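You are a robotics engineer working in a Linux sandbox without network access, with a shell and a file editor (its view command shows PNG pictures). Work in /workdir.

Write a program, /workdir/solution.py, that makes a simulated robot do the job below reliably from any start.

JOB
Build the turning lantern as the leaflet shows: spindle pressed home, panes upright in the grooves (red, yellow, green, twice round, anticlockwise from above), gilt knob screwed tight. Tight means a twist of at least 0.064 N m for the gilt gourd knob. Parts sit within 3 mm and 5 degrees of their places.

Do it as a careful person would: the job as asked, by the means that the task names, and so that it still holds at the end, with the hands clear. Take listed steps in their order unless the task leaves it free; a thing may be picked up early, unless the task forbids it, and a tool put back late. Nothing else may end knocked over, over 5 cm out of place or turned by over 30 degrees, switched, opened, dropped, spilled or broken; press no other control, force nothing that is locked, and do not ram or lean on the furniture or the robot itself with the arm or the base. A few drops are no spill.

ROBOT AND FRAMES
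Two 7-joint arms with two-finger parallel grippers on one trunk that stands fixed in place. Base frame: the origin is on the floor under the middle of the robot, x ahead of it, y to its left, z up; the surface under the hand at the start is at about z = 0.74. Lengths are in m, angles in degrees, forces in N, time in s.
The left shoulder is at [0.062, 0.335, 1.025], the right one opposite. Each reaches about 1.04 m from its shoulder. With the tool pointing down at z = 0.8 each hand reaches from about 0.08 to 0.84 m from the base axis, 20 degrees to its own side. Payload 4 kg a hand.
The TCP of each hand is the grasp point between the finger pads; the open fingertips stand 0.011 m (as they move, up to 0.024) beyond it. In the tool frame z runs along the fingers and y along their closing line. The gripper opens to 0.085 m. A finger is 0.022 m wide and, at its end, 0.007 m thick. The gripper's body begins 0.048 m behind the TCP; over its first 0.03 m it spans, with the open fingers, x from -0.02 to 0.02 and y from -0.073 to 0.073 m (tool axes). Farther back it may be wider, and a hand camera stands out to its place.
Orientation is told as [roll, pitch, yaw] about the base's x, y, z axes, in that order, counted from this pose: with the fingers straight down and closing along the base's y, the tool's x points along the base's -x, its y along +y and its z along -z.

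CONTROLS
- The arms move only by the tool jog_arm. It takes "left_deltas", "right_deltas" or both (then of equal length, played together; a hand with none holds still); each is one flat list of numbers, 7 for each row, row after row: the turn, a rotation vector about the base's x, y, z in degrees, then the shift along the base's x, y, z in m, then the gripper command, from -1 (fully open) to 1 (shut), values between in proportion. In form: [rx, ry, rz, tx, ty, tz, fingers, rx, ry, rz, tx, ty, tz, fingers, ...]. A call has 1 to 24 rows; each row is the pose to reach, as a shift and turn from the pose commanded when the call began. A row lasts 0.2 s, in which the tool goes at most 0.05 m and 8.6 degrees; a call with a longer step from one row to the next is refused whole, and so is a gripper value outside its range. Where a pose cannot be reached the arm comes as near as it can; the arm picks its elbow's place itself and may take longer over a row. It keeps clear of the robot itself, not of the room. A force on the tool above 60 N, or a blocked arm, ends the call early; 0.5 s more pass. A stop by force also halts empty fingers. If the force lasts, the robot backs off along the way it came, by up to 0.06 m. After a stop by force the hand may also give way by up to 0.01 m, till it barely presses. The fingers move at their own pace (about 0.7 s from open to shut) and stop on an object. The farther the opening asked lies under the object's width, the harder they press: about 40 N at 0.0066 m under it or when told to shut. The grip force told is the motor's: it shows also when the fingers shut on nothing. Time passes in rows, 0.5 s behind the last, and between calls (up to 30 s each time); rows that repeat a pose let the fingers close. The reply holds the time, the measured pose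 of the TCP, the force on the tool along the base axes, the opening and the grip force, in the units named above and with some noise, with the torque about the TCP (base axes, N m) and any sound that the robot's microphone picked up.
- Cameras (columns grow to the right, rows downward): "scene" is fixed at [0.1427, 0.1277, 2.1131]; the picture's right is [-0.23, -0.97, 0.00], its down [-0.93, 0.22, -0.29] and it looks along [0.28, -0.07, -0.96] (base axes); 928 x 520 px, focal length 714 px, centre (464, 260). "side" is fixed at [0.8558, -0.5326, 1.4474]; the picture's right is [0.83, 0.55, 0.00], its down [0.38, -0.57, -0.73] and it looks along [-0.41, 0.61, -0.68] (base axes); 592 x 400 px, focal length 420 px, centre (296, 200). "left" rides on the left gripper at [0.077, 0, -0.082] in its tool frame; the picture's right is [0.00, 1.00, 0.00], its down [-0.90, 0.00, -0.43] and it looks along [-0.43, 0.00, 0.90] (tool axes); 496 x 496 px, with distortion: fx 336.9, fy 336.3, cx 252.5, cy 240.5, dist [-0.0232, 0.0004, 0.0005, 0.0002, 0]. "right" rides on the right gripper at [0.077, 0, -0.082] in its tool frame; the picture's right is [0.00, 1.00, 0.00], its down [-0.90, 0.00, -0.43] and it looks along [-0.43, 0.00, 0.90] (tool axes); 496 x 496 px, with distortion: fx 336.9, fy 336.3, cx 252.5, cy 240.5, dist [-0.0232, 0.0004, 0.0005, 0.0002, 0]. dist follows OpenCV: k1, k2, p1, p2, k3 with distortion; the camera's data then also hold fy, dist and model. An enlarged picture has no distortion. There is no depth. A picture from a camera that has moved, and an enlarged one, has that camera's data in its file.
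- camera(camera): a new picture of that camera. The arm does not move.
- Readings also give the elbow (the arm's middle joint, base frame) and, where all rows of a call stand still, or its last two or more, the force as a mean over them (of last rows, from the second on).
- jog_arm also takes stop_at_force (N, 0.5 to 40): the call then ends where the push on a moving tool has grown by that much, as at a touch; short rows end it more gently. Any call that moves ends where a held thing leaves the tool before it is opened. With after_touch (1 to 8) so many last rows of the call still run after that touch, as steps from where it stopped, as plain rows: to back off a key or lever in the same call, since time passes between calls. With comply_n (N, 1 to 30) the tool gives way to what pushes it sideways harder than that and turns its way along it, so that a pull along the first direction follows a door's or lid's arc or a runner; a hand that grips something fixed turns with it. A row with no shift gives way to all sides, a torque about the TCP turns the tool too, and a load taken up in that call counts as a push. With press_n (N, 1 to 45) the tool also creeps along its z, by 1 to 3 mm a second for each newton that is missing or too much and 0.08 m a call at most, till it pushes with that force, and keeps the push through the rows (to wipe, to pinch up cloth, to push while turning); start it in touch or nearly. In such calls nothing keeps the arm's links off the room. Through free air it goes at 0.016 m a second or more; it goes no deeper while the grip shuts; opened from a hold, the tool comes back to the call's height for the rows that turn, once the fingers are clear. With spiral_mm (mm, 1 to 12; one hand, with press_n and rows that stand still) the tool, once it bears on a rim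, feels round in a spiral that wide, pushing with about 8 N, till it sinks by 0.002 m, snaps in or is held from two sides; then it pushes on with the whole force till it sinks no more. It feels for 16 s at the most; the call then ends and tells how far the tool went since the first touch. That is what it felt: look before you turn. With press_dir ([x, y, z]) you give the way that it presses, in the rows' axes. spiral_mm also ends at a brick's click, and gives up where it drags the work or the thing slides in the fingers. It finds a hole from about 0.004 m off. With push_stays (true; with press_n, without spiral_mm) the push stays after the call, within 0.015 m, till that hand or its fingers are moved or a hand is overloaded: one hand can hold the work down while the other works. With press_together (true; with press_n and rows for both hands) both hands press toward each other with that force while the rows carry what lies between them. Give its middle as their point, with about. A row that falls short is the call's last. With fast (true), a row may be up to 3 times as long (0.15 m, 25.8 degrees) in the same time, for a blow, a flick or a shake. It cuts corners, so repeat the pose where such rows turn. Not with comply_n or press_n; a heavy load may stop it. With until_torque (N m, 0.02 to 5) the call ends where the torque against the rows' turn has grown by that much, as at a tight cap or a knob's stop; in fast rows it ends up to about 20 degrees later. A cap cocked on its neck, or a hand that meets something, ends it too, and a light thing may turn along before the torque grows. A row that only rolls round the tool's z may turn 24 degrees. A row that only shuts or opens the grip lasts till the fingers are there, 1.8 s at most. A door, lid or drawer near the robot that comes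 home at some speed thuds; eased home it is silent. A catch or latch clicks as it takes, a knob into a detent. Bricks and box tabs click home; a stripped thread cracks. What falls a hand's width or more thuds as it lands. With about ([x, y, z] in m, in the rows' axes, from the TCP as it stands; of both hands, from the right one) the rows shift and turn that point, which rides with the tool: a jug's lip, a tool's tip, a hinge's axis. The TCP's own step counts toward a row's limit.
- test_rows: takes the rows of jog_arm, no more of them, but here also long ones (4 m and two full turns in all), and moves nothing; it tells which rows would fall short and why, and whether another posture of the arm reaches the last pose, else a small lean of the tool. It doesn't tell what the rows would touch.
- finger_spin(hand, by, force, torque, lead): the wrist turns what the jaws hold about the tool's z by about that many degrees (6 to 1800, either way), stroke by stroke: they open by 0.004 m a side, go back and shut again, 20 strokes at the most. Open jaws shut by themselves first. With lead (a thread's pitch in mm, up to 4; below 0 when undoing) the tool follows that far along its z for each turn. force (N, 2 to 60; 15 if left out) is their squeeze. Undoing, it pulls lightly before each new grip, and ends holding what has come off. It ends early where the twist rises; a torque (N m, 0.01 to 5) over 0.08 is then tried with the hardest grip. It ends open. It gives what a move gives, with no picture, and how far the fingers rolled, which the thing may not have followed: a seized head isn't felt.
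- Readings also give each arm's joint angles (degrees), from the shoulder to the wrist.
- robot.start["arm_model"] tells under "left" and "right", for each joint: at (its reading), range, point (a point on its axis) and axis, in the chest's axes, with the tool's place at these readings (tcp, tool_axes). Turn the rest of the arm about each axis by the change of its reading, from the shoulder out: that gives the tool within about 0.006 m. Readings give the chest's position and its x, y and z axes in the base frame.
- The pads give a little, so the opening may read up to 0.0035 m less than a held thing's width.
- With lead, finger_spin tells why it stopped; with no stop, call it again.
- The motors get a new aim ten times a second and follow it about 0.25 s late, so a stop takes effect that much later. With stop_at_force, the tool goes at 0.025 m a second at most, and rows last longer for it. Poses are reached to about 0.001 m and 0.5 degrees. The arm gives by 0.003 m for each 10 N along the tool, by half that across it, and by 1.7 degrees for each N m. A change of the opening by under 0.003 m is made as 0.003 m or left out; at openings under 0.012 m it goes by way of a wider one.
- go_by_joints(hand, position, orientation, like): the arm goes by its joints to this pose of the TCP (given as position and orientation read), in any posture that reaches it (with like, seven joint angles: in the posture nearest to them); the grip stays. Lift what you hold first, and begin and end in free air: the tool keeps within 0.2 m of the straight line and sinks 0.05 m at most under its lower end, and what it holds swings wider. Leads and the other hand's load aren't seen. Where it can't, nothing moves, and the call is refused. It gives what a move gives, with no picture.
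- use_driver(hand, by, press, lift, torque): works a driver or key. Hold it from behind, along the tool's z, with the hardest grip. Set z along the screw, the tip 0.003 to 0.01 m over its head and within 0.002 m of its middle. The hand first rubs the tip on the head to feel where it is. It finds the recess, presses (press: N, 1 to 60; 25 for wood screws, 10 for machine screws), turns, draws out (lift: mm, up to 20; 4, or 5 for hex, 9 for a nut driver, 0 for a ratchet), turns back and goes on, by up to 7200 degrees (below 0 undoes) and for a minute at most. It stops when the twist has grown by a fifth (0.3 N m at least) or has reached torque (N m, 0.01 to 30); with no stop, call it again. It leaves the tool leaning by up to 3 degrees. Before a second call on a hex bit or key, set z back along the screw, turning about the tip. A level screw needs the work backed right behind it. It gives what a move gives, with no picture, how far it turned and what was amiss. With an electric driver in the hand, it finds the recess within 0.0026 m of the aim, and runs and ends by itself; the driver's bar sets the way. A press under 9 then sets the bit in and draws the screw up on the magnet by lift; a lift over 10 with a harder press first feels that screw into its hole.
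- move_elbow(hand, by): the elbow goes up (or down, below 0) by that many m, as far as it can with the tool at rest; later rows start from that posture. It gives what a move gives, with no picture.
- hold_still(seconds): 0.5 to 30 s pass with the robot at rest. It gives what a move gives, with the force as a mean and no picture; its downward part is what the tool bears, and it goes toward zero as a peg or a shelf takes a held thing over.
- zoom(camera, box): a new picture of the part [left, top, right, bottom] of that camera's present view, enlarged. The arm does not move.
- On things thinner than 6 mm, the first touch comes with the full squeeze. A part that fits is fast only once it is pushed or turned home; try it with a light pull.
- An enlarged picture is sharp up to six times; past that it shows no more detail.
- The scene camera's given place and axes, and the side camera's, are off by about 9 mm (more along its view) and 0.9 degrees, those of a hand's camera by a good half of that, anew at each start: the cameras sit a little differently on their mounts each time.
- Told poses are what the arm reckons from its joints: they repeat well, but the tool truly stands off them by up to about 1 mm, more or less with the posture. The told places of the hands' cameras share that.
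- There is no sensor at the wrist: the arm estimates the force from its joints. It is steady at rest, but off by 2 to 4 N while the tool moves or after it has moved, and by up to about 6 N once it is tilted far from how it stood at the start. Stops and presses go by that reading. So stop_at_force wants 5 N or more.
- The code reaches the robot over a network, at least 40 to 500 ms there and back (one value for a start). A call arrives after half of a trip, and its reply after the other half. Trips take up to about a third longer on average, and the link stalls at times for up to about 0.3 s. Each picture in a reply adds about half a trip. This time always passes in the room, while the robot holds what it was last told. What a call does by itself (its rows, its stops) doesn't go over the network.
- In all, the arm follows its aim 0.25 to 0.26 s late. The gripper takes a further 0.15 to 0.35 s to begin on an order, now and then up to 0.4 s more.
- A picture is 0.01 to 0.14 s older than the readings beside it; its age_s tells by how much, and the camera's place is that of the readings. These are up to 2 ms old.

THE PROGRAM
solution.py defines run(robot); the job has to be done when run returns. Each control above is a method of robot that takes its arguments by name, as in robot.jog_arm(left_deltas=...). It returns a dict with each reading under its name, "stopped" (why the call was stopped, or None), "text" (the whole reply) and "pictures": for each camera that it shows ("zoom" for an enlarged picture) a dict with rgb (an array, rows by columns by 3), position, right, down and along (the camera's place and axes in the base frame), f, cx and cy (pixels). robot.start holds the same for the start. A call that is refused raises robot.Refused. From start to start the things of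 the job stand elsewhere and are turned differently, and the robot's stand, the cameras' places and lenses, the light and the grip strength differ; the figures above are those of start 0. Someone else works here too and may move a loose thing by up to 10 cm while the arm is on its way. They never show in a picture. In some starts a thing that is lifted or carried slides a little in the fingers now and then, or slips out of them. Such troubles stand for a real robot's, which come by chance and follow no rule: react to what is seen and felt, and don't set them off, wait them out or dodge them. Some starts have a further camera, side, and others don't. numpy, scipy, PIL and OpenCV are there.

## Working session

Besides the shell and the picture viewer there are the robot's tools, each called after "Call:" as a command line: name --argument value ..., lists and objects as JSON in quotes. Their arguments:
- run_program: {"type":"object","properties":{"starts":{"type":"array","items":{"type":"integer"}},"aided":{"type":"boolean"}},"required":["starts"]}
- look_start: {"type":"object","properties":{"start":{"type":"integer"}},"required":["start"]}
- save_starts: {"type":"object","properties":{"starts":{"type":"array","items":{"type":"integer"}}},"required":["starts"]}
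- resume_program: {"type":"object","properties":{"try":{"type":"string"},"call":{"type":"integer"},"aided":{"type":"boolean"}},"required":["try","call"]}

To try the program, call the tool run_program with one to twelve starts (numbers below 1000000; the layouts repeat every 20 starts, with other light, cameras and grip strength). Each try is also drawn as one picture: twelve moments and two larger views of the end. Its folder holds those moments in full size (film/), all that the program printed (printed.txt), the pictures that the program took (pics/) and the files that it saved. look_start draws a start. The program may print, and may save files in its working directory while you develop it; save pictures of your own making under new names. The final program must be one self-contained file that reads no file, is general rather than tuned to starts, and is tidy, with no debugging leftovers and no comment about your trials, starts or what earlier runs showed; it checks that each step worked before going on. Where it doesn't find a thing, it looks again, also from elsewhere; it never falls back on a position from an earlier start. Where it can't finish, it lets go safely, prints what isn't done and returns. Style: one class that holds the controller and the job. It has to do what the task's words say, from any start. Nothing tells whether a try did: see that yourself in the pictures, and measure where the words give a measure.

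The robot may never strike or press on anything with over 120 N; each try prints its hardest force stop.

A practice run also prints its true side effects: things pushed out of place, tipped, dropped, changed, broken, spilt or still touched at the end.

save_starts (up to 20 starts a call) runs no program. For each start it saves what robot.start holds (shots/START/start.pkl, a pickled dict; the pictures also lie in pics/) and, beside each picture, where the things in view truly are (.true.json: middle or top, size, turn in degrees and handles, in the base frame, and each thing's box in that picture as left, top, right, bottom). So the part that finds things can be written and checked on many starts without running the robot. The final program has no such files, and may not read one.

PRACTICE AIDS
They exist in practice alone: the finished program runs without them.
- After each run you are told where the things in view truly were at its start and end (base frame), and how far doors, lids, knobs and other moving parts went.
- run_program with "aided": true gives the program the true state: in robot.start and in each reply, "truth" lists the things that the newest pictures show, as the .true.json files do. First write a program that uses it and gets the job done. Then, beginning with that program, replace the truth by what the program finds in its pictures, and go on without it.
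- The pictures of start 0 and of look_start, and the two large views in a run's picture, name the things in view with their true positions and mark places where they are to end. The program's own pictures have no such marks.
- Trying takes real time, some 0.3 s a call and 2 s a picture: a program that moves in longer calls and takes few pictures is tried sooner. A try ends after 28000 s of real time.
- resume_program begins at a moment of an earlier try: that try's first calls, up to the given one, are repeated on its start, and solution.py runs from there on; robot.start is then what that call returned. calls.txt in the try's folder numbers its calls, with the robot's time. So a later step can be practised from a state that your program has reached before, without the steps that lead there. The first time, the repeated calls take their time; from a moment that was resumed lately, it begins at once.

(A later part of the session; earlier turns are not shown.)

```bash
cd /workdir; sed -n 560,1090p src/d_class.py
```

```text
        self.rise(arm)

    def put_down(self, arm, resting, next_plan):
        """Sets the held part on a free place, so that it rests as given and suits its next grip."""
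        part = arm.held
        size = np.linalg.norm(apply(resting, np.vstack(BULKS[part.kind].corners))[:, :2], axis=1).max()
        points = ground((0.5, 0), (0.26, 0.55), 0.025, 0.01).reshape(-1, 3)
        room = gaps(points[:, None], size, self.standing())
        lantern = np.min([np.linalg.norm(points - frame[:3, 3], axis=1) for frame in (where(self.base), self.site)], 0)
        worth = (12 * np.minimum(room, 0.06) + 12 * np.minimum(lantern - size, 0.22)
                 - np.linalg.norm(points - where(part)[:3, 3], axis=1))
        reach = np.linalg.norm((points - arm.shoulder)[:, :2], axis=1)
        free = np.flatnonzero(self.on_table(points, size + 0.04) & (room > 0.015) & (lantern > size + 0.12)
                              & (reach > 0.3) & (reach < 0.66))
        free = free[np.argsort(-worth[free])[:36]]
        if not len(free):
            raise RuntimeError(f"there is no room to put the {part.kind} down")
        places = np.array([pose((*points[k, :2], TABLE), (0, 0, yaw)) @ resting
                           for k in free for yaw in range(0, 360, 30)])
        scores = np.repeat(worth[free], 12) + sum(self.rate(arm, places @ hand, part.width + 0.016)
                                                  for hand in (inv(part.local), next_plan.hands[0]))
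        best = np.argsort(-scores)[:80]
        bends = np.array([way_to(arm, place @ inv(part.local))[1] for place in places[best]])
        self.set_at(arm, places[best[np.argmax(scores[best] - 3 * ramp(bends, 22, 5))]], None)

    def put_back(self, arm):
        """Sets the held part where it was taken from."""
        part = arm.held
        if part.usual and part.rack is not None:
            slots = np.array([where(part.rack) @ part.slot @ spin(turn) for turn in GRASPS[part.kind].turns])
            self.set_at(arm, slots[self.rate(arm, slots @ inv(part.local), part.width).argmax()], part.rack)
        else:
            self.set_at(arm, part.home, None)
            self.forget(part)

    def best_grip(self, part, plan):
        """The score of the best of a plan's grips on a part, and the arm for it."""
        frames = where(part) @ np.array(all_hands(plan))
        return max(((self.rate(arm, frames, plan.opening, but=[part]).max() + 2 * arm.side * where(part)[1, 3], arm)
                    for arm in self.arms), key=lambda option: option[0])

    def put_aside(self, part):
        """Moves a loose part to a free place; a lying knob is stood up if the hand can get at it for that."""
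        if not self.visit(part):
            self.miss(part)
        usual, lean = GRASPS[part.kind], lean_of(where(part))
        if lean < 45:
            ways = [(plan, np.eye(4), usual) for plan in (usual, *(leaning(usual, angle) for angle in (18, 33, 48)))]
        else:
            ways = [(lying_knob([30 - tilt], [180]), pose((0, 0, tilt / 5 * MM), (0, tilt, 0)), usual)
                    for tilt in (0, 15) if lean - tilt < 105]
            ways.append((lying_knob(range(-45, 31, 15), [180, 0]), KNOB_LYING, lying_knob([30], [180])))
        plan, resting, next_plan = next((way for way in ways if self.best_grip(part, way[0])[0] > 0.3),
                                        max(ways, key=lambda way: self.best_grip(part, way[0])[0]))
        score, arm = self.best_grip(part, plan)
        if score < -4:
            return self.nudge(part)
        self.take(arm, part, plan)
        self.lift(arm)
        self.put_down(arm, resting, next_plan)
        if not self.visit(part):
            self.miss(part)

    # ------------------------------------------------------------ making room

    def drag(self, whole, handles, offset):
        """Slides a thing over the table by the best of some handles: itself or parts that stand in it."""
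        inside = [whole] + self.inside(whole)
        options = []
        for arm, handle in [(arm, handle) for arm in self.arms for handle in handles]:
            plan = GRASPS[handle.kind]
            frames = where(handle) @ np.array(all_hands(plan))
            scores = (self.rate(arm, frames, plan.opening, but=[handle])
                      + self.rate(arm, offset @ frames, plan.opening, but=inside))
            options.append((scores.max(), arm, handle, narrowed(plan, [all_hands(plan)[scores.argmax()]])))
        _, arm, handle, plan = max(options, key=lambda option: option[0])
        parent = handle.parent
        self.take(arm, handle, plan)
        start = arm.local
        arm.held, handle.parent = None, parent
        self.put(handle, handle.home)
        self.move(arm, offset @ start, step=0.005, stop_at_force=15)
        whole.local = shift(*(arm.local - start)[:2, 3]) @ whole.local
        self.set_opening(arm, handle.width + 0.012)
        self.rise(arm)

    def overreach(self, points):
        """How much too far these places of the base are for an arm to work at all its seats."""
        return np.max([np.linalg.norm((points - arm.shoulder)[..., :2], axis=-1) - limit
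                       for arm, limit in zip(self.arms, (0.605, 0.585))], axis=0)

    def base_in_reach(self):
        return self.overreach(where(self.base)[:3, 3]) < 0.008

    def make_room(self):
        """Slides the base to where both arms reach all of it, and first clears its way."""
        self.site = where(self.base)
        if self.base_in_reach():
            return
        start = self.site[:3, 3] + 0.01 * UP
        sites = ground((0.48, 0), (0.1, 0.2), 0.008, 0.01).reshape(-1, 3)
        sites = sites[self.overreach(sites) < 0]
        paths = start + (sites - start)[:, None] * np.linspace(0.2, 1, 5)[:, None]
        about = [thing for thing in self.standing(self.base) if thing.parent is None]
        small = [thing for thing in about if thing.kind in ("tea light", "wheel", "knob")]
        large = [thing for thing in about if thing.kind not in ("tea light", "wheel", "knob")]
        in_the_way = np.array([gaps(paths, 0.102, [thing]) < 0.012 for thing in small]).reshape(-1, len(sites))
        cost = (np.linalg.norm(sites - start, axis=1) + 0.04 * in_the_way.sum(0) + ~self.on_table(sites, 0.11)
                - 3 * np.minimum(gaps(paths, 0.102, large), 0.02) - np.minimum(gaps(paths[:, -1:], 0.102, large), 0.05))
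        best = cost.argmin()
        self.site = pose((*sites[best, :2], TABLE))
        for thing, blocks in zip(small, in_the_way[:, best]):
            if blocks:
                self.put_aside(thing)
        tall = [part for part in self.things if part.seat is not None and part.kind != "tea light"]
        top = max(tall, key=lambda part: STEPS.index(part.kind), default=self.base)
        self.drag(self.base, [part for part in tall if part.kind == top.kind] or [self.base],
                  shift(*(self.site - where(self.base))[:2, 3]))

    def draw_nearer(self, arm, rack):
        """Draws a rack a little nearer if its farthest part is at the end of the arm's reach."""
        parts = self.inside(rack)
        way = max(((arm.shoulder - where(part)[:3, 3])[:2] for part in parts), key=np.linalg.norm)
        if np.linalg.norm(way) > 0.695:
            self.drag(rack, parts, shift(*unit(way) * (np.linalg.norm(way) - 0.682)))
            self.locate_rack(arm, rack)

    # ------------------------------------------------------------ picking up what has fallen

    def best_rescue(self, part):
        """The score, the arm and the plan of the best way to pick up a fallen part."""
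        options = []
        for cost, plan in rescue_grasps(part.kind):
            hands = np.array([hand for hand in all_hands(plan) if lean_of(where(part) @ hand) < 70])
            for arm in self.arms if len(hands) else ():
                frames = where(part) @ hands
                scores = 2 * frames[:, 2, 2] - cost + np.minimum(*(
                    self.rate(arm, frames @ shift(0, 0, back), plan.opening, but=[part]) for back in (0, 0.04)))
                options.append((scores.max(), arm, plan, hands[scores.argmax()]))
        return max(options, key=lambda option: option[0], default=(-20, None, None, None))

    def rescue(self, part):
        """Picks up a fallen part; gives the arm that then holds it with its usual grip."""
        for _ in range(5):
            score, arm, plan, hand = self.best_rescue(part)
            if score > -3:
                self.take(arm, part, narrowed(plan, [hand]))
                self.lift(arm)
                return arm if plan is GRASPS[part.kind] else self.hand_over(arm, part)
            self.nudge(part)
            if not part.fallen:
                return self.fetch(part)
        raise RuntimeError(f"the fingers cannot get at the {part.kind}")

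    def room_gained(self, points, ways, part):
        """How much it is worth to shift a fallen part, given by points on it, in each of these ways."""
        flat = points[::4] * (1, 1, 0) + (TABLE + 0.012) * UP
        room = np.array([gaps((flat + share * ways[:, None]).reshape(-1, 1, 3), 0, self.standing(part))
                         for share in (0, 0.25, 0.5, 1)]).reshape(4, len(ways), -1)
        middles = points.mean(0) + ways
        reach = np.min([np.linalg.norm((middles - arm.shoulder)[:, :2], axis=1) for arm in self.arms], axis=0)
        return (2 * np.minimum(room[-1].min(1), 0.03) + 4 * np.minimum(room[-1], 0.03).mean(1)
                + 8 * np.diff(np.minimum(room.min(2), 0.005), axis=0).min(0) - np.linalg.norm(ways, axis=1) / 4
                - 3 * np.maximum(np.abs(reach - 0.48) - 0.18, 0) - ~self.on_table(middles, 0.07))

    def nudge(self, part):
        """Shifts a fallen part to where it has more room: a pane under the fingertips, others by a push from behind."""
        points = apply(where(part), surface(SHAPES[part.kind])[0])
        ways = np.array([(*polar(length, angle), 0) for length in (0.04, 0.065, 0.1) for angle in ALL_ROUND])
        worth, flat = self.room_gained(points, ways, part), part.kind == "pane"
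        opening, options = 0.02 * flat, []
        for way, gain in zip(ways, worth):
            if gain > np.median(worth):
                start = press_point(points) if flat else push_point(points, unit(way))
                way = way + 0.02 * unit(way) * (not flat)
                hands = np.array([pose(start, (0, lean, yaw)) @ shift(0, 0, finger_reach(opening) + abs(lean) / 5 * MM)
                                  for lean in (0, 25, -25, 50) for yaw in range(0, 360, 30)])
                stages = [(shift(*share * way + 0.005 * flat * UP) @ hands, [part] * (flat or share > 0))
                          for share in (0, 0.5, 1)]
                for arm in self.arms:
                    scores = 3 * hands[:, 2, 2] + np.min([self.rate(arm, frames, opening, but)
                                                          for frames, but in stages], axis=0)
                    options.append((scores.max() + 20 * gain * (scores.max() > -3), arm, hands[scores.argmax()], way))
        score, arm, hand, way = max(options, key=lambda option: option[0], default=(-9, None, None, None))
        if score < -5:
            raise RuntimeError(f"the {part.kind} cannot be reached")
        self.travel(arm, raised(hand, 0.016), opening)
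        self.move(arm, raised(hand, -0.005 * flat), step=0.0015, stop_at_force=6)
        self.move(arm, shift(*way) @ arm.local, step=0.004, **{"press_n" if flat else "stop_at_force": 8})
        self.rise(arm)
        self.put(part, shift(*way) @ where(part))
        self.forget(part)
        self.seek(part)

    def meeting(self, giver, relative, opening):
        """The best pose for a hand to offer its part to the other one, which is to come as given in its frame."""
        taker, middle = self.other(giver), giver.held.local @ MIDDLES[giver.held.kind]

        def score(frames, _):
            under = (frames @ middle)[:, :3, 3] * (1, 1, 0) + (TABLE + 0.01) * UP
            total = (20 * np.minimum(self.clearance(frames, giver.opening, giver), 0.04) - 5 * frames[:, 2, 3]
                     + 10 * np.minimum(gaps(under[:, None], 0, self.standing()), 0.08) + 2 * self.on_table(under, 0.12)
                     - 9 * ramp(giver.side * under[:, 1], 0.0, -0.2))
            taking = frames @ relative
            for arm, hands in ((giver, frames), (taker, taking), (taker, taking @ shift(0, 0, STAND_OFF))):
                total += (self.rate(arm, hands, opening) - 2 * ramp(np.abs(posture(arm, hands)[1] - 70), 20, 45)
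                          - 9 * ramp(arm.side * hands[:, 1, 2], 0.5, -0.3) - 9 * ramp(hands[:, 2, 2], 0.15, -0.3))
            return total

        frames = scattered(np.random.default_rng().uniform((0.34, -0.25, 0.88), (0.62, 0.25, 1.04), (20000, 3)))
        apt = ((giver.side * frames[:, 1, 2] > 0.3) & (taker.side * (frames @ relative)[:, 1, 2] > 0.3)
               & (frames[:, 2, 2] > 0))
        return evolve(frames[apt][:1000], score, (0.8, 0.6, 0.4, 0.2), 400)[0]

    def hand_over(self, giver, part):
        """Passes a part to the other hand, which takes it with its usual grip; gives that arm."""
        taker, plan, width = self.other(giver), GRASPS[part.kind], part.width
        grip = max(all_hands(plan), key=lambda hand: hand_gap(part.local @ hand, plan.opening, giver.opening))
        self.travel(giver, self.meeting(giver, part.local @ grip, plan.opening))
        waiting = where(part) @ grip @ shift(0, 0, STAND_OFF)
        self.go(taker, waiting, plan.opening)
        self.sight_held(giver, part, (8, 2, 8, 8, 6, 3))
        if not self.move(taker, where(part) @ grip @ shift(0, 0, 0.045), step=0.03):
            self.sight_held(taker, part, (2.5, 2.5, 2, 1.5, 1.5, 15 if part.kind == "post" else 1.5))
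            if (not self.move(taker, where(part) @ grip, step=0.005, stop_at_force=9)
                    and self.clasp(taker, part, plan, grip)):
                giver.held = None
                self.set_opening(giver, width + 0.016)
                self.move(giver, giver.local @ shift(0, 0, 0.1), step=0.02)
                return taker
        self.move(taker, waiting)
        raise RuntimeError(f"the {part.kind} was not handed over")

    def sight_held(self, arm, part, spread):
        """Measures a part that is being handed over, with this arm's camera."""
        found = self.measure([self.look_at(arm, part)], part, spread, axes=arm.local @ shift(0, 0, -0.02))
        if found.support > SUPPORT - 0.1:
            self.put(part, found.pose)

    # ------------------------------------------------------------ setting parts in

    def free_seats(self, part):
        """The numbers of the seats that a part may go to."""
        taken = [other.seat for other in self.all(part.kind)]
        return [k for k in range(len(SEATS[part.kind])) if k not in taken
                and (part.kind != "pane" or part.colour in (None, COLOURS[k % 3]))]

    def best_seat(self, arm, part, hand):
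        """The score, number and turn of the seat that suits a hand best; hand is in the part's frame."""
        options = [(k, turn) for k in self.free_seats(part) for turn in GRASPS[part.kind].turns]
        if not options:
            raise RuntimeError(f"no seat is left for the {part.kind}")
        frames = [where(self.base) @ SEATS[part.kind][k] @ spin(turn) @ hand for k, turn in options]
        scores = self.rate(arm, frames, GRASPS[part.kind].width + 0.012, but=[part] + [self.roof] * (part is self.knob))
        return scores.max(), *options[scores.argmax()]

    def choose(self, part):
        """The score, the arm and the plan that suit both a part's place and its seat."""
        usual, choices = GRASPS[part.kind], []
        for arm in self.arms:
            for hand in usual.hands:
                plan = narrowed(usual, [spin(turn) @ hand for turn in usual.turns])
                score = self.rate(arm, where(part) @ np.array(plan.hands), plan.opening, but=[part]).max()
                score += self.best_seat(arm, part, hand)[0] + 2 * arm.side * where(part)[1, 3]
                choices.append((score, arm, plan))
        return max(choices, key=lambda choice: choice[0])

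    def fetch(self, part):
        """Takes a part from where it is; gives the arm that holds it."""
        if part is self.knob and not part.fallen and not self.visit(part):
            self.miss(part)
        for _ in range(5):
            if part.parent is None and not part.fallen and (lean_of(where(part)) > 45 or self.choose(part)[0] < -5):
                self.put_aside(part)
        if part.fallen:
            return self.rescue(part)
        _, arm, plan = self.choose(part)
        if part.parent is part.rack is not None and not part.rack.exact:
            self.locate_rack(arm, part.rack)
            self.draw_nearer(arm, part.rack)
        self.take(arm, part, plan)
        self.lift(arm)
        return arm

    def sight(self, arm, part, seat):
        """Measures the held part and what it goes into; gives the pose that the part is to take."""
        wide = self.locate_base(arm)
        target = where(self.base) @ seat
        if part.kind == "pane":
            posts = sorted(self.all("post"), key=lambda post: apart(where(post), target))[:2]
            tops = [apply(where(post), [(0, 0, 0.125), (0, 0, 0.145)]) for post in posts]
            close = self.look(arm, np.vstack(tops + [apply(where(part), block((-0.032, 0.032), (0,), (0,)))]), 0.014)
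            for post in posts:
                tenon = where(post) @ shift(0, 0, 0.01)
                seen = self.measure([close, wide], post, (0.3, 0.3, 0, 1.5, 1.5, 1.5), axes=tenon)
                if seen.support > SUPPORT - 0.1:
                    self.put(post, seen.pose)
            wide = self.look_at(arm, part, margin=0.006)
        elif part.kind == "post":
            close = self.look(arm, [where(part)[:3, 3], apply(target, (0, 0, 0.02))], 0.022)
        else:
            close = self.look_at(arm, part, margin=0.012)
        self.inspect(arm, part, [wide, close] if part.kind in ("post", "pane") else [close, wide])
        if part is self.knob:
            seen = self.measure([wide, close], self.roof, (2, 2, 1, 0.5, 0.5, 1))
            if seen.support > SUPPORT - 0.1:
                self.put(self.roof, seen.pose)
                target = pose(apply(seen.pose, (0, 0, STUD_FOOT)), (0, 0, yaw_of(target)))
        return target

    def lower(self, arm, part, target, heights, step, force):
        """Lowers the held part over its seat, with the hand's turn as it is; tells whether it was stopped."""
        foot = where(part)[:3, 3]
        heights = np.minimum(heights, over(part, target))
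        return self.move(arm, *[shift(*(target[:3, 3] + height * UP - foot)) @ arm.local for height in heights],
                         step=step, stop_at_force=force)

    def bring_over(self, arm, part, seat):
        """Holds a part over its seat, sinking gently as it may have slid; gives the pose that it is to take."""
        hover, entry = np.array(HOVER[part.kind]) * MM
        for _ in range(3):
            stand = raised(where(self.base) @ seat @ inv(part.local), hover)
            self.travel(arm, raised(stand, max(slack(arm) + entry + 0.002 - hover, 0)))
            self.move(arm, within_reach(arm, stand[None])[0], step=0.0025, stop_at_force=7)
            target = self.sight(arm, part, seat)
            if posture(arm, (target @ inv(part.local))[None])[0][0] > REACH + 0.004:
                raise RuntimeError("the lantern is out of reach")
            offset = inv(raised(target, hover)) @ where(part)
            if apart(where(part), target) < 0.003 and over(part, target) < entry - 0.003:
                break
            if np.linalg.norm(offset[:3, 3]) < 0.01 and np.linalg.norm(turn_of(offset)) < 4:
                break
        return target

    def insert(self, arm, part):
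        """Brings the held part to a free seat and sets it in."""
        entry = HOVER[part.kind][1] * MM
        _, number, turn = self.best_seat(arm, part, inv(part.local))
        finish = {"spindle": self.press_spindle, "pane": self.slide_pane, "knob": self.start_knob}
        for _ in range(4):
            target = self.bring_over(arm, part, SEATS[part.kind][number] @ spin(turn))
            if part.kind != "pane":
                self.move(arm, raised(target @ inv(part.local), min(entry + 0.005, over(part, target))), step=0.015)
            if finish.get(part.kind, self.set_down)(arm, part, target, entry):
                part.seat = number
                self.release(arm, self.base)
                return
            self.move(arm, raised(arm.local, max(entry + 0.01 - over(part, target), 0.005)), step=0.015)
        raise RuntimeError(f"the {part.kind} does not go in")

    def set_down(self, arm, part, target, entry):
        """Lowers a part into its seat; tells whether it got there."""
        self.lower(arm, part, target, (entry + 0.002, -0.0003), 0.002, 7)
        return over(part, target) < 0.002

    def press_spindle(self, arm, part, target, entry):
        """Sets the spindle in its bush and presses it home; tells whether it went in."""
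        self.lower(arm, part, target, (entry + 0.002, 0.002), 0.002, 7)
        if over(part, target) > entry - 0.003:
            return False
        for _ in range(3):
            reply = self.call("jog_arm", **{arm.name + "_deltas": [0, 0, 0, 0, 0, 0, arm.grip] * 12}, press_n=45)
            if "snap" in reply.get("heard", ""):
                break
        return True

    def slide_pane(self, arm, part, target, entry):
        """Sets a pane between the tops of its two posts and slides it down."""
        posts = sorted(self.all("post"), key=lambda post: apart(where(post), target))[:2]
        tops = [apply(inv(target) @ where(post), (0, 0, 0.13)) for post in posts]
        middle = (tops[0] + tops[1]) / 2
        line = (tops[0] - tops[1]) * np.sign(tops[0][0] - tops[1][0])
        mouth = target @ pose((middle[0], middle[1], 0), (0, 0, np.degrees(np.arctan2(line[1], line[0]))))
        self.move(arm, raised(mouth @ inv(part.local), entry + 0.006), step=0.015)
        if self.lower(arm, part, mouth, (entry + 0.003, entry - 0.008), 0.0012, 6):
            return False
        self.move(arm, *[raised(target @ inv(part.local), height) for height in (0.05, 0.0005)], step=0.006,
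                  stop_at_force=10)
        return over(part, target) < 0.03

    def start_knob(self, arm, part, target, entry):
        """Sets the knob on its stud and gives it a first turn."""
        self.lower(arm, part, target, (entry + 0.002, 0), 0.001, 6)
        if over(part, target) > entry - 0.002:
            return False
        self.turn_knob(arm)
        return True

    def turn_knob(self, arm):
        """Gives the knob a turn; tells whether it is tight."""
        reply = self.call("finger_spin", hand=arm.name, by=360, force=15, torque=TIGHT, lead=1.0)
        return "rose to the torque" in (reply["stopped"] or "")

    def tighten(self):
        """Screws the knob down, setting the hand on it anew for each turn."""
        if self.knob.seat is None:
            self.install("knob")
        arm = min(self.arms, key=lambda arm: apart(arm.local, where(self.knob)))
        plan, tight = GRASPS["knob"], False
        for _ in range(14):
            self.set_opening(arm, plan.opening)
            found = self.measure([self.look_at(arm, self.knob)], self.knob, (1.5, 1.5, 4, 2, 2, 0))
            if found.support < SUPPORT - 0.1:
                self.knob.seat = None
                self.forget(self.knob)
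                raise RuntimeError("the knob is not on its stud")
            self.put(self.knob, level(found.pose))
            if tight and found.pose[2, 3] - where(self.roof)[2, 3] < STUD_FOOT + 0.003:
                return self.rise(arm)
            self.move(arm, pose(found.pose[:3, 3], (0, 0, yaw_of(arm.local))) @ plan.hands[0], step=0.01)
            tight = self.turn_knob(arm)
        raise RuntimeError("the knob does not come tight")

    def check_seat(self, arm, part):
        """Makes sure by a look that a part sits in its seat; if it does not, it is to be taken again."""
        place = SEATS[part.kind][part.seat]
        place = place @ spin(yaw_of(inv(place) @ part.local))
        turns = part.kind in ("post", "pane", "roof")
        for height, spread in ((0, (1.5, 1.5, 4, 2, 2, 2 * turns)), (0.008, (4, 4, 12, 5, 5, 4 * turns))):
            if height:
                self.rise(arm)
                self.locate_base(arm)
            seat = where(self.base) @ place
            view = self.look_at(arm, part, margin=0.01 + 2 * height)
            found = self.measure([view], part, spread, raised(seat, height))
            offset = inv(seat) @ found.pose
            if (found.support > SUPPORT - 0.1 and lean_of(offset) < 4.5
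                    and np.linalg.norm(offset[:3, 3]) < (0.006 if part.kind == "pane" else 0.003)):
                return self.put(part, raised(found.pose, -offset[2, 3]))
        part.seat = None
        self.put(part, found.pose)
        if found.support < SUPPORT - 0.1:
            self.forget(part)
        raise RuntimeError(f"the {part.kind} does not sit in its seat")

    # ------------------------------------------------------------ the job

    def prepare(self):
        """Parks the arms, finds the things and calibrates the hands' cameras."""
        for arm in self.arms:
            with suppress(RuntimeError):
                self.call("go_by_joints", hand=arm.name, position=arm.park[:3, 3].tolist(),
                          orientation=[0, 0, -90 * arm.side], like=[-10, 15, 0, 85, 0, 80, -80])
        self.base.local, self.base.exact = None, False
        self.seek(self.base)
        for arm in self.arms:
            if not any(self.calibrate(arm) for _ in range(2)):
                raise RuntimeError(f"the {arm.name} camera could not be calibrated")
        self.base.exact, self.site = True, where(self.base)
        for thing in self.things:
            if thing.parent is None and thing is not self.base:
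                thing.local = None
        self.survey()

    def next_part(self, kind):
        """The part to go on with; a fallen one that the fingers cannot get at waits for the others."""
        waiting = [part for part in self.all(kind) if part.seat is None]
        for thing in [waiting[0].rack] * (waiting[0].rack is not None) + waiting:
            if thing.fallen:
                self.forget(thing)
            if thing.local is None:
                self.seek(thing)
        if not any(part.fallen for part in waiting):
            return waiting[0]
        return max(waiting, key=lambda part: self.choose(part)[0] if not part.fallen
                   else 9 if self.best_rescue(part)[0] > -3 else -5)

    def install(self, kind):
        """Puts a part of this kind in its place, from wherever it is."""
        arm = next((arm for arm in self.arms if arm.held is not None), None)
        if arm is None:
            part = self.next_part(kind)
            if kind != "tea light" or self.choose(part)[0] < -3:
                self.make_room()
            if kind == "post" and self.knob.local is not None and apart(where(self.knob), self.site) < 0.21:
                self.put_aside(self.knob)
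            arm = self.fetch(part)
        part = arm.held
        part.usual = True
        self.insert(arm, part)
        if part is not self.knob:
            self.rise(arm)
            self.check_seat(arm, part)

    def recover(self, keep=True):
        """Draws the hands back, and sets down what is not on its way to a seat within reach."""
        for arm in self.arms:
            if arm.held is not None and not (keep and arm.held.usual and self.base_in_reach()):
                self.put_back(arm)
            elif arm.local[2, 3] < 1.0:
                self.rise(arm)

    def persist(self, step, *arguments):
        """Does a step; after a trouble it draws back and tries again from what it then finds."""
        for attempt in range(TRIES):
            try:
                if attempt:
                    self.recover()
                return step(*arguments)
            except TROUBLES:
                if attempt == TRIES - 1:
                    raise

    def build(self):
        """Does the job, or as much of it as can be done, and leaves the hands clear."""
        try:
            self.persist(self.prepare)
            self.assemble()
        except TROUBLES as trouble:
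            left = [kind for kind in STEPS if any(part.seat is None for part in self.all(kind))]
            print(f"Stopped, as {trouble}. Not done: {', '.join(left + ['screwing the knob tight'])}.")
            with suppress(*TROUBLES):
                self.recover(keep=False)
        for arm in self.arms:
            with suppress(*TROUBLES):
                self.park(arm)

    def assemble(self):
        """Follows the leaflet's steps."""
        for kind in STEPS:
            while any(part.seat is None for part in self.all(kind)):
                self.persist(self.install, kind)
        self.persist(self.tighten)


def run(robot):
    LanternBuilder(robot).build()
```

```bash
cd /workdir; cat src/c_arm.py; cat src/z_dev.py; cat ld.py; cat t_st.py; cat sm.sh; cat x_lim.py
```

```text
# ---------------------------------------------------------------- the arm and its grips

CAMERA = np.eye(4)
CAMERA[:3] = [[0, 0.90259, 0.43051, -0.077], [1, 0, 0, 0], [0, 0.43051, -0.90259, 0.082]]
UPPER_ARM, FOREARM, WRIST = 0.4208, 0.3143, 0.3095
REACH = 0.729
ALL_ROUND = range(0, 360, 15)


def grasp(depth, width, opening, turns, frames=(np.eye(4),)):
    """How a part is taken: the fingertips' height on it, its width there, the opening to come
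    with, the turns that leave the part the same, and the hand's ways of standing on it."""
    height = shift(0, 0, depth * MM + finger_reach(width * MM))
    return Record(hands=[frame @ height for frame in frames], width=width * MM, opening=opening * MM,
                  turns=turns)


GRASPS = {
    "tea light": grasp(9.5, 36, 52, ALL_ROUND),
    "spindle": grasp(29.7, 6, 26, ALL_ROUND),
    "wheel": grasp(40, 19, 38, ALL_ROUND),
    "post": grasp(102, 14.7, 30, [0], [shift(-2.1 * MM) @ spin(90), shift(-2.1 * MM) @ spin(-90)]),
    "pane": grasp(82, 3, 22, [0, 180]),
    "roof": grasp(29.5, 25, 42, range(0, 360, 60), [spin(30)]),
    "knob": grasp(3, 27.8, 44, ALL_ROUND),
    "base": grasp(21, 10.1, 24, range(0, 360, 60), [shift(65 * MM) @ spin(yaw) for yaw in (90, -90)]),
}


def lying_knob(leans, yaws):
    """Grips on the lying knob, with the hand leaning towards its tip."""
    return grasp(0, 27.8, 44, [0], [inv(KNOB_LYING) @ pose((lean / 12 * MM, 0, 8.8 * MM), (0, lean, 0)) @ spin(yaw)
                                    for lean in leans for yaw in yaws])


def leaning(plan, lean):
    """The same grips with the hand leaning, for places that an upright hand cannot get to."""
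    tip = finger_reach(plan.width)
    return narrowed(plan, [hand @ pose((0, 0, lean / 7.5 * MM - tip), (0, angle, 0)) @ shift(0, 0, tip)
                           for hand in all_hands(plan) for angle in (lean, -lean)])


def narrowed(plan, hands):
    return Record(hands=hands, width=plan.width, opening=plan.opening, turns=[0])


def all_hands(plan):
    return [spin(turn) @ hand for hand in plan.hands for turn in plan.turns]


def where(thing):
    """The pose of a thing that stands on the table, sits in another or is held."""
    return thing.local if thing.parent is None else where(thing.parent) @ thing.local


def over(thing, frame):
    """How far a thing is above a pose."""
    return where(thing)[2, 3] - frame[2, 3]


def raised(frame, height):
    return shift(0, 0, height) @ frame


def coordinates(frame):
    """A hand's pose as position, lean (a level rotation vector) and yaw."""
    yaw = yaw_of(frame)
    return np.array([*frame[:3, 3], *turn_of(frame @ spin(-yaw))[:2], yaw])


def frames_of(rows):
    frames = twist(np.column_stack([rows[:, :5], np.zeros(len(rows))]))
    return frames @ twist(np.column_stack([np.zeros((len(rows), 5)), rows[:, 5]]))


def in_steps(corners, step, turn=7.5):
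    """Rows of coordinates that lead from the first corner through the others."""
    rows = []
    for a, b in zip(corners, corners[1:]):
        count = max(np.linalg.norm(b[:3] - a[:3]) / step, np.linalg.norm(b[3:] - a[3:]) / turn, 1)
        rows += list(np.linspace(a, b, int(np.ceil(count)) + 1)[1:])
    return np.array(rows)


def posture(arm, frames):
    """The arm's stretch, its wrist's bend and its wrist's roll at these poses, with the elbow up."""
    line = frames[:, :3, 3] + WRIST * frames[:, :3, 2] - arm.shoulder
    stretch = np.linalg.norm(line, axis=1)
    hinge = unit(np.cross(UP, line))
    dip = np.arccos(np.clip((stretch ** 2 + FOREARM ** 2 - UPPER_ARM ** 2) / (2 * stretch * FOREARM), -1, 1))
    forearm = unit(line) * np.cos(dip)[:, None] + np.cross(hinge, unit(line)) * np.sin(dip)[:, None]
    axis = np.cross(forearm, -frames[:, :3, 2])
    bend = np.arctan2(np.linalg.norm(axis, axis=1), -(forearm * frames[:, :3, 2]).sum(1))
    bend = np.where((unit(axis) * hinge).sum(1) < -0.6, -bend, bend)
    roll = np.arctan2(-(axis * frames[:, :3, 0]).sum(1), -(axis * frames[:, :3, 1]).sum(1))
    return stretch, np.degrees(bend), np.degrees(roll)


def way_to(arm, target):
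    """A pose's coordinates, turned the way round that winds the wrist up least, and its least bend on that way."""
    start, goal = coordinates(arm.local), coordinates(target)
    ways = []
    for turns in (0, -1, 1):
        end = np.append(goal[:5], goal[5] + 360 * (round((start[5] - goal[5]) / 360) + turns))
        _, bends, rolls = posture(arm, frames_of(in_steps([start, end], 0.05, 10)))
        ways.append((abs(np.unwrap(np.append(-arm.side * arm.joints[6], rolls), period=360)[-1]), end, bends.min()))
    return min(ways, key=lambda way: way[0])[1:]


def within_reach(arm, frames):
    """The poses, drawn level towards the shoulder as far as the arm is too short for them."""
    frames = frames.copy()
    line = frames[:, :3, 3] + WRIST * frames[:, :3, 2] - arm.shoulder
    room = np.sqrt(np.maximum(REACH ** 2 - line[:, 2] ** 2, 0.01))
    excess = np.maximum(np.linalg.norm(line[:, :2], axis=1) - room, 0)
    frames[:, :2, 3] -= unit(line[:, :2]) * excess[:, None]
    return frames


def hand_spheres(opening):
    """Spheres (x, y, z, radius) that fill the fingers, the gripper, its camera and the wrist."""
    half, tip = opening / 2 / MM, -finger_reach(opening) / MM
    side = [(x, half + 4, tip + 4, 4) for x in (-7, 7)]
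    side += [(x, half + 8, tip + z, 8) for x in (-3, 3) for z in (14, 28)]
    side += [(0, half / 2 + 28, 36, 15), (0, 53, 64, 20), (0, 25, 70, 22)]
    middle = [(0, 0, z, 46) for z in (120, 160, 200, 250)] + [(-77, y, 98, 20) for y in (-10, 10)]
    return np.array(side + [(x, -y, z, r) for x, y, z, r in side] + middle
                    + [(-50, 0, 120, 25), (0, 0, 310, 65)]) * MM


def hand_gap(frame, opening, own_opening):
    """The gap between a hand and another one that has this pose in its frame."""
    other, own = hand_spheres(opening), hand_spheres(own_opening)
    return (np.linalg.norm(apply(frame, other[:, :3])[:, None] - own[:, :3], axis=2) - other[:, 3:] - own[:, 3]).min()


def across(width, turns, stands, depth):
    """Grips across a part's axis; a stand is a point (mm) and the angle between the hand and that axis."""
    return grasp(depth, width, width + 13, turns, [pose(np.multiply(point, MM), (0, angle, 0)) @ spin(yaw)
                                                   for point, angle in stands for yaw in (0, 180)])


def rescue_grasps(kind):
    """The ways to pick up a fallen part that leave its usual grip free for the other hand, with their costs."""
    plans = []
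    if kind == "pane":
        edges = [(10, z, angle) for z in (20, 37, 54) for angle in range(60, 136, 15)]
        edges += [(x, 22, angle) for x in (-14, 0, 14) for angle in range(135, 181, 15)]
        plans.append((0.5, grasp(0, 3, 18, [0, 180], [pose((x * MM, 0, z * MM), (0, angle, 0)) @ spin(yaw)
                                                      for x, z, angle in edges for yaw in (0, 180)])))
        for cost, depth, rolls in ((1, -6, [0]), (1.5, -2.2, [0]), (2, -6.5, [8, -8])):
            hands = [pose((0, 0, z * MM), (-90, 0, 0)) @ spin(yaw) @ pose(rpy=(roll, 0, 0))
                     for z in (22, 38, 54) for yaw in (90, -90) for roll in rolls]
            plans.append((cost, grasp(depth, 63.6, 75, [0, 180], hands)))
    elif kind == "post":
        for turn in ALL_ROUND:
            section = apply(spin(-turn), np.vstack(post_pieces()))
            low, high = section.min(0), section.max(0)
            stands = [((low[0] + 2.5 + abs(angle - 90) / 5.5, (low[1] + high[1]) / 2, z), angle)
                      for z in (32, 50, 68) for angle in range(50, 131, 20)]
            plans.append((0.5, across(high[1] - low[1] - 1, [turn], stands, 0)))
    elif kind in ("spindle", "tea light", "knob"):
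        width, height = {"spindle": (14, 10), "tea light": (36, 7), "knob": (27.8, 9)}[kind]
        plans.append((0.5, across(width, ALL_ROUND, [((0, 0, height), angle) for angle in range(75, 181, 15)], -4.5)))
    usual, least = GRASPS[kind], 0.015 if kind == "pane" else 0.004
    return [(0, usual)] + [(cost, narrowed(plan, [hand for hand in all_hands(plan) if least < max(
        hand_gap(inv(hand) @ other, usual.opening, plan.opening) for other in all_hands(usual))]))
        for cost, plan in plans]


def press_point(points):
    """Where to press on a flat part that is given by points on it: towards its lower end, if it leans."""
    return np.average(points, axis=0, weights=np.exp((TABLE - points[:, 2]) / 0.01)) + 1.5 * MM * UP


def push_point(points, way):
    """Where fingertips start that are to push a part through its middle: behind it, and low."""
    offsets = points - points.mean(0)
    aside = np.abs(offsets @ np.cross(UP, way))
    line = aside < aside.min() + 0.01
    behind = points.mean(0) + way * ((offsets[line] @ way).min() - 0.02)
    return np.array([*behind[:2], max(points[line, 2].min(), TABLE) + 0.003])


def part_points(kind):
    """Points on a part: its corners and those halfway to its middle."""
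    points = [np.vstack([c, (c + c.mean(0)) / 2, c.mean(0)]) for c in BULKS[kind].corners]
    return np.vstack(points)


def slack(arm):
    """How far the part that a hand holds could slide down before it is out of the fingers."""
    return apply(arm.held.local, np.vstack(SHAPES[arm.held.kind].corners))[:, 2].max() + finger_reach(arm.opening)


def gaps(points, radii, things):
    """For each set of spheres, the least gap to these things."""
    gap = np.full(len(points), 1.0)
    for thing in things:
        local = apply(inv(where(thing)), points)
        for planes in BULKS[thing.kind].planes:
            gap = np.minimum(gap, ((local @ planes[:, :3].T + planes[:, 3]).max(2) - radii).min(1))
    return gap


# ================================================================ DEV ONLY
import pickle, time, traceback, os, warnings
warnings.filterwarnings('ignore','Gimbal')
def show(T): return '['+' '.join(f'{v:.1f}' for v in T[:3,3]*1000)+'|'+' '.join(f'{v:.1f}' for v in Rotation.from_matrix(T[:3,:3]).as_euler('xyz',degrees=True))+']'
def draw(view,items):
    im=view.rgb[...,::-1].copy()
    for shape,frame,others in items:
        s=outline(view,shape,frame,others,250)
        if len(s[0])<3: continue
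        m=matches(view,frame,s,2.0); px=project(view,apply(frame,s[0]))
        for p,w,o in zip(px,m.weight/s[2],m.offset):
            cv2.circle(im,(int(round(p[0]*16)),int(round(p[1]*16))),16,(0,255,0) if w>.4 and abs(o)<1.2 else (255,0,255),-1,cv2.LINE_AA,4)
    return im
class Dev(LanternBuilder):
    limit=900; n=0; nf=0; t=0; depth=0
    def log(s,*a): print(f'{s.n:4d} {s.t:6.1f}',*a)
    def call(s,control,**k):
        if s.n>s.limit: raise KeyError('dev limit')
        r=super().call(control,**k); s.n+=1; s.t=r.get('time_s',s.t)
        if control in('zoom','camera'): return r
        arm=s.arms[0] if 'left_deltas' in k or k.get('hand')=='left' else s.arms[1]
        o={a:b for a,b in k.items() if 'deltas' not in a and a!='hand'}; rows=len(k.get(arm.name+'_deltas',[]))//7
        s.log(' ',control[:3],arm.name[0],rows,o if control!='go_by_joints' and o else '',show(arm.local),'w%.1f g%.0f'%(arm.opening*1000,arm.squeeze),'F',r[arm.name+'_wrist_force'],'j3 %d j7 %d'%(arm.joints[2],arm.joints[6]) if lean_of(arm.local)<10 else str([round(q) for q in arm.joints]),('STOP '+str(r['stopped'])[10:60]) if r['stopped'] else '')
        extra={a:b for a,b in r.items() if not a.startswith(('left','right','chest','stopped')) and a not in('text','stopped','time_s','pictures','truth')}
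        if extra: s.log('    ',extra)
        return r
    def measure(s,views,thing,spread,guess=None,axes=None,whole=False):
        g0=where(thing) if guess is None else guess; t=time.process_time(); f=super().measure(views,thing,spread,guess,axes,whole); s.nf+=1
        shape=joined([(SHAPES[thing.kind],np.eye(4))]+[(SHAPES[q.kind],q.local) for q in s.inside(thing)]) if whole else None
        held=any(a.held is thing for a in s.arms)
        s.log('  fit#%d'%s.nf,thing.kind,'HELD '+show(inv(views[0].hand)@f.pose) if held else show(f.pose),'step',(f.step*(1e3,1e3,1e3,1,1,1)).round(1).tolist(),'sup %.2f t%.1f'%(f.support,time.process_time()-t))
        near=[o for o in s.things if o is not thing and o.local is not None and (o.parent is None or o.parent.local is not None) and (shape is None or o.parent is not thing) and apart(where(o),f.pose)<.2]
        others=[(SHAPES[o.kind],where(o)) for o in near]
        for i,v in enumerate(views): cv2.imwrite(f'fit{s.nf:03d}{"abcdef"[i]}.jpg',draw(v,[(shape or SHAPES[thing.kind],f.pose,others)]))
        pickle.dump(Record(kind=thing.kind,guess=g0,spread=spread,axes=axes,result=f,held=held,inside=[(q.kind,q.local) for q in s.inside(thing)] if whole else [],others=[(o.kind,where(o)) for o in near],
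            views=[Record(rgb=int(v.rgb.sum(dtype=np.int64)),frame=v.frame,f=v.f,centre=v.centre,hand=v.hand,tint=v.tint,opening=v.opening) for v in views]),open(f'fit{s.nf:03d}.pkl','wb'))
        return f
    def look(s,arm,*a,**k):
        v=super().look(arm,*a,**k); v.opening=arm.opening; return v
    def survey(s,*a,**k):
        super().survey(*a,**k); s.log('SURVEY',*[f'{t.kind} {show(where(t)) if t.local is not None else None};' for t in s.things if t.parent is None])
    def solve_mount(s,arm,shots):
        ok=super().solve_mount(arm,shots); s.log('MOUNT',arm.name,ok,show(inv(CAMERA)@arm.mount),show(s.base.local)); return ok
    def check_seat(s,arm,part):
        super().check_seat(arm,part); s.log('SEATED',part.kind,part.seat)
    def install(s,kind):
        s.log('INSTALL',kind); s.save(); return super().install(kind)
    def persist(s,step,*a):
        def logged(*a):
            try: return step(*a)
            except TROUBLES as e:
                s.log('TROUBLE',e,'@',' < '.join(f.name for f in traceback.extract_tb(e.__traceback__)[:0:-1])); raise
        return super().persist(logged,*a)
    def recover(s,keep=True):
        try: return super().recover(keep)
        except TROUBLES as e: s.log('TROUBLE in recover',e); raise
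    def assemble(s):
        super().assemble(); s.log('ALL-DONE')
    def build_rest(s):
        s.assemble()
        for arm in s.arms: s.park(arm)
    def complete(s,kind):
        while any(p.seat is None for p in s.all(kind)): s.persist(s.install,kind)
    drops=()
    def lift(s,arm):
        super().lift(arm)
        if s.drops and not getattr(arm.held,'dropped',0):
            arm.held.dropped=1
            if s.drops[0] is None: return s.drops.pop(0)
            dx,dy,dz,rx,ry=s.drops.pop(0); s.log('DEV DROP',arm.held.kind,dx,dy,dz,rx,ry)
            s.move(arm,raised(arm.local,dz*MM),shift(dx*MM,dy*MM,dz*MM)@arm.local@pose(rpy=(rx,ry,0)))
            arm.grip=0.0; s.move(arm,raised(arm.local,0.05),step=0.012)
    def best_rescue(s,part):
        r=super().best_rescue(part)
        if r[1] is None: s.log('RESCUE none'); return r
        s.log('RESCUE %.2f'%r[0],r[1].name,'w%.1f'%(r[2].width*1e3),'usual' if r[2] is GRASPS[part.kind] else '',show(r[3]),'lean %.0f'%lean_of(where(part)@r[3])); return r
    def find_fallen(s,part,place):
        r=super().find_fallen(part,place); s.log('FALLEN',r,part.kind,part.colour,show(where(part)@MIDDLES[part.kind]) if r else place); s.save(); return r
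    def identify(s,views,part,frame):
        s.log('COVER',show(frame@MIDDLES[part.kind])); return super().identify(views,part,frame)
    def save(s):
        robot,s.robot=s.robot,None; pickle.dump({k:v for k,v in s.__dict__.items()},open(f'state{s.n:04d}.pkl','wb')); s.robot=robot
def upgrade(b):
    b.read(b.robot.start)
    slots={'spindle':[SPINDLE_SLOT],'post':POST_SLOTS,'pane':PANE_SLOTS}
    for t in b.things:
        k=[i for i,o in enumerate(b.all(t.kind)) if o is t][0]
        d=dict(rack=b.all('pane rack' if t.kind=='pane' else 'post rack')[0] if t.kind in slots else None,slot=slots[t.kind][k] if t.kind in slots else None,colour=None,exact=t is b.base,fallen=False,last=getattr(t,'lost_at',None),home=None,width=None,usual=False)
        for a,v in d.items(): t.__dict__.setdefault(a,v)
def run(robot):
    b=Dev(robot)
    try:
        DEV_MAIN(b)
    except Exception:
        traceback.print_exc(file=__import__('sys').stdout)
    print(' '*3000)
def DEV_MAIN(b): b.build()
_br=bead_redness
def bead_redness(*a):
    r=_br(*a); print('bead %.2f'%r); return r
_cv=cover
def cover(views,shape,seeds):
    r=_cv(views,shape,seeds); print('share %.2f'%r[1]); _cv.n=getattr(_cv,'n',0)+1
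    pickle.dump([Record(**{k:x for k,x in v.__dict__.items() if k not in('cache','covers')}) for v in views],open(f'views{_cv.n}.pkl','wb'))
    cv2.imwrite(f'cover{_cv.n}.jpg',np.vstack([np.hstack([draw(v,[(shape,r[0],[])]) for v in views]),np.hstack([np.dstack([(v.evidence*127+128).astype(np.uint8)]*3) for v in views])]))
    return r
_bc=band_contrast
def band_contrast(*a):
    r=_bc(*a); print('band %.2f'%r); return r
import pickle,sys,importlib.util,numpy as np
spec=importlib.util.spec_from_file_location('solution','/workdir/solution.py'); S=importlib.util.module_from_spec(spec); sys.modules['solution']=S; spec.loader.exec_module(S)
globals().update({k:v for k,v in S.__dict__.items() if not k.startswith('__')})
def load(f):
    b=Dev.__new__(Dev); b.__dict__.update(pickle.load(open(f,'rb'))); return b
np.set_printoptions(precision=3,suppress=True,linewidth=170)
import json,glob,cv2
def pv(run,name,arm,opening=0.04):
    d=glob.glob(f'runs/{run}*')[0]; j=json.load(open(f'{d}/pics/{name}_zoom.json'))
    fr=pose(j['position']); fr[:3,:3]=Rotation.from_matrix(np.transpose([j[k] for k in('right','down','along')])).as_matrix()
    hand=fr@inv(CAMERA)
    v=Record(rgb=cv2.imread(f'{d}/pics/{name}_zoom.png')[...,::-1].copy(),frame=hand@arm.mount,f=j['f'],hand=hand,cache={},centre=np.array([j['cx'],j['cy']]),covers=[(fingers(opening),hand)])
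    v.tint=table_tint(v,arm.tint); return v
def fitrec(d,n):
    """the saved inputs of fit n of run folder d"""
    r=pickle.load(open(f'{d}/fit{n:03d}.pkl','rb'))
    for v in r.views:
        v.rgb=picsum(d)[v.rgb]; v.rgb=cv2.imread(v.rgb)[...,::-1].copy(); v.cache={}; v.covers=[(fingers(v.opening),v.hand)]
    r.others=[(SHAPES[k],p) for k,p in r.others]
    return r
_ps={}
def picsum(d):
    if d not in _ps: _ps[d]={int(cv2.imread(f).sum(dtype=np.int64)):f for f in glob.glob(f'{d}/pics/*zoom.png')}
    return _ps[d]
def tune(make,p,steps,cases,rounds=3):
    """coordinate search over model parameters; cases: (views,guess,spread,axes,others)"""
    def score(p):
        sh=make(p); return np.mean([refine(v,sh,g,np.array(s,float)*(MM,MM,MM,1,1,1),g if a is None else a,o,np.zeros(6)).support for v,g,s,a,o in cases])
    best=score(p); print('start',round(best,3))
    for r in range(rounds):
        for k in steps:
            for d in (1,-1,2,-2):
                q=dict(p); q[k]=round(p[k]+d*steps[k]/2**r,3); sc=score(q)
                if sc>best+1e-3: best,p=sc,q
        print(round(best,3),p)
    return p
def views_of(f):
    V=pickle.load(open(f,'rb'))
    for v in V: v.cache={}; v.covers=[(fingers(v.opening),v.hand)]
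    return V
def rectify(v,frame,k=4):
    x,z=np.meshgrid(np.arange(-36,36,1/k),np.arange(112,-4,-1/k))
    return sampled(v,v.rgb,apply(frame,np.dstack([x,0*x,z])*MM))[...,::-1]
import sys,glob,collections
exec(open('ld.py').read())
G=collections.defaultdict(list)
for pat in sys.argv[1:]:
  for d in sorted(glob.glob(f'runs/{pat}*')):
    for f in sorted(glob.glob(d+'/fit*.pkl')):
        r=pickle.load(open(f,'rb')); sp=tuple(round(float(x),1) for x in r.spread)
        if r.held and sp[0]==1.5 and sp[1]==1: sp=(1.5,1,'slid')
        G[(r.kind,r.held,sp)].append((r.result.support,*(r.result.step*(1e3,1e3,1e3,1,1,1)),d[5:]+' '+f[-7:-4]))
for k in sorted(G,key=str):
    v=G[k]
    if len(v)<8: continue
    a=np.array([x[:7] for x in v]); good=a[a[:,0]>.3] if (a[:,0]>.3).any() else a
    print(f'{k[0]:9s} {"H" if k[1] else " "} {str(k[2]):34s} n{len(v):4d} sup p0/2/10/50',np.percentile(a[:,0],[0,2,10,50]).round(2),'z',np.percentile(good[:,3],[0,5,50,95,100]).round(1),'xy max %.1f'%np.linalg.norm(good[:,1:3],axis=1).max(),'tilt %.1f'%np.linalg.norm(good[:,4:6],axis=1).max())
#!/bin/sh
for d in runs/$1_*; do echo "== $d seated $(grep -a -c ' SEATED' $d/printed.txt) $(grep -a 'ALL-DONE' $d/printed.txt)"; awk '{ if ($1 ~ /^[0-9]+$/) n=$1; if ($0 ~ /TROUBLE|Stopped|Error|thud|crack/) print ($1 ~ /^[0-9]+$/ ? "" : n": ")$0 }' $d/printed.txt | cut -c1-${2:-150} | tail -12; done
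def DEV_MAIN(b):
    b.limit=75; b.build()
```

```bash
cd /workdir; for d in runs/025_* runs/035_*; do echo -n "$d: "; awk '/INSTALL wheel/{f=1} /INSTALL post/{f=0} f' $d/printed.txt | grep -a -o 'w[0-9.]* g[0-9]*' | awk '{g=substr($2,2)+0; if(g>4) printf "%s %s, ", $1,$2}' | cut -c1-110; echo; done
```

```text
runs/025_start40: 
runs/025_start41: 
runs/025_start42: 
runs/025_start43: 
runs/025_start44: 
runs/025_start45: 
runs/025_start46: 
runs/025_start47: 
runs/025_start48: 
runs/025_start49: 
runs/025_start50: 
runs/025_start52: 
runs/035_start51: w19.5 g38, w19.5 g38, w19.5 g38, w19.5 g38, w19.5 g38, w19.5 g38, 

runs/035_start53: w19.2 g26, w19.2 g26, w19.2 g26, w19.2 g26, w19.2 g26, w19.2 g26, 

runs/035_start54: w19.3 g22, w19.3 g22, w19.3 g22, w19.3 g22, w19.3 g22, w19.3 g21, 

runs/035_start55: w19.3 g30, w19.3 g29, w19.3 g29, w19.3 g29, w19.3 g29, w19.3 g29, 

runs/035_start56: w19.6 g36, w19.6 g36, w19.6 g36, w19.6 g36, w19.6 g36, w19.6 g36, 

runs/035_start57: w19.6 g22, w19.6 g22, w19.6 g22, w19.6 g22, w19.6 g22, w19.6 g22, 

runs/035_start58: w19.5 g27, w19.5 g26, w19.5 g27, w19.5 g27, w19.5 g27, w19.5 g27, 

runs/035_start59: w19.6 g37, w19.6 g36, w19.6 g37, w19.6 g36, w19.6 g36, w19.6 g37, 

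runs/035_start60: w19.6 g23, w19.6 g23, w19.6 g22, w19.6 g23, w19.6 g23, w19.6 g23, 

runs/035_start61: w19.6 g41, w19.6 g41, w19.6 g41, w19.6 g40, w19.6 g41, w19.6 g40, 

runs/035_start62: w19.2 g37, w19.2 g37, w19.2 g36, w19.2 g37, w19.2 g37, w19.2 g36, 

runs/035_start63: w19.4 g24, w19.4 g25, w19.4 g25, w19.4 g25, w19.4 g24, w19.4 g25, 
```

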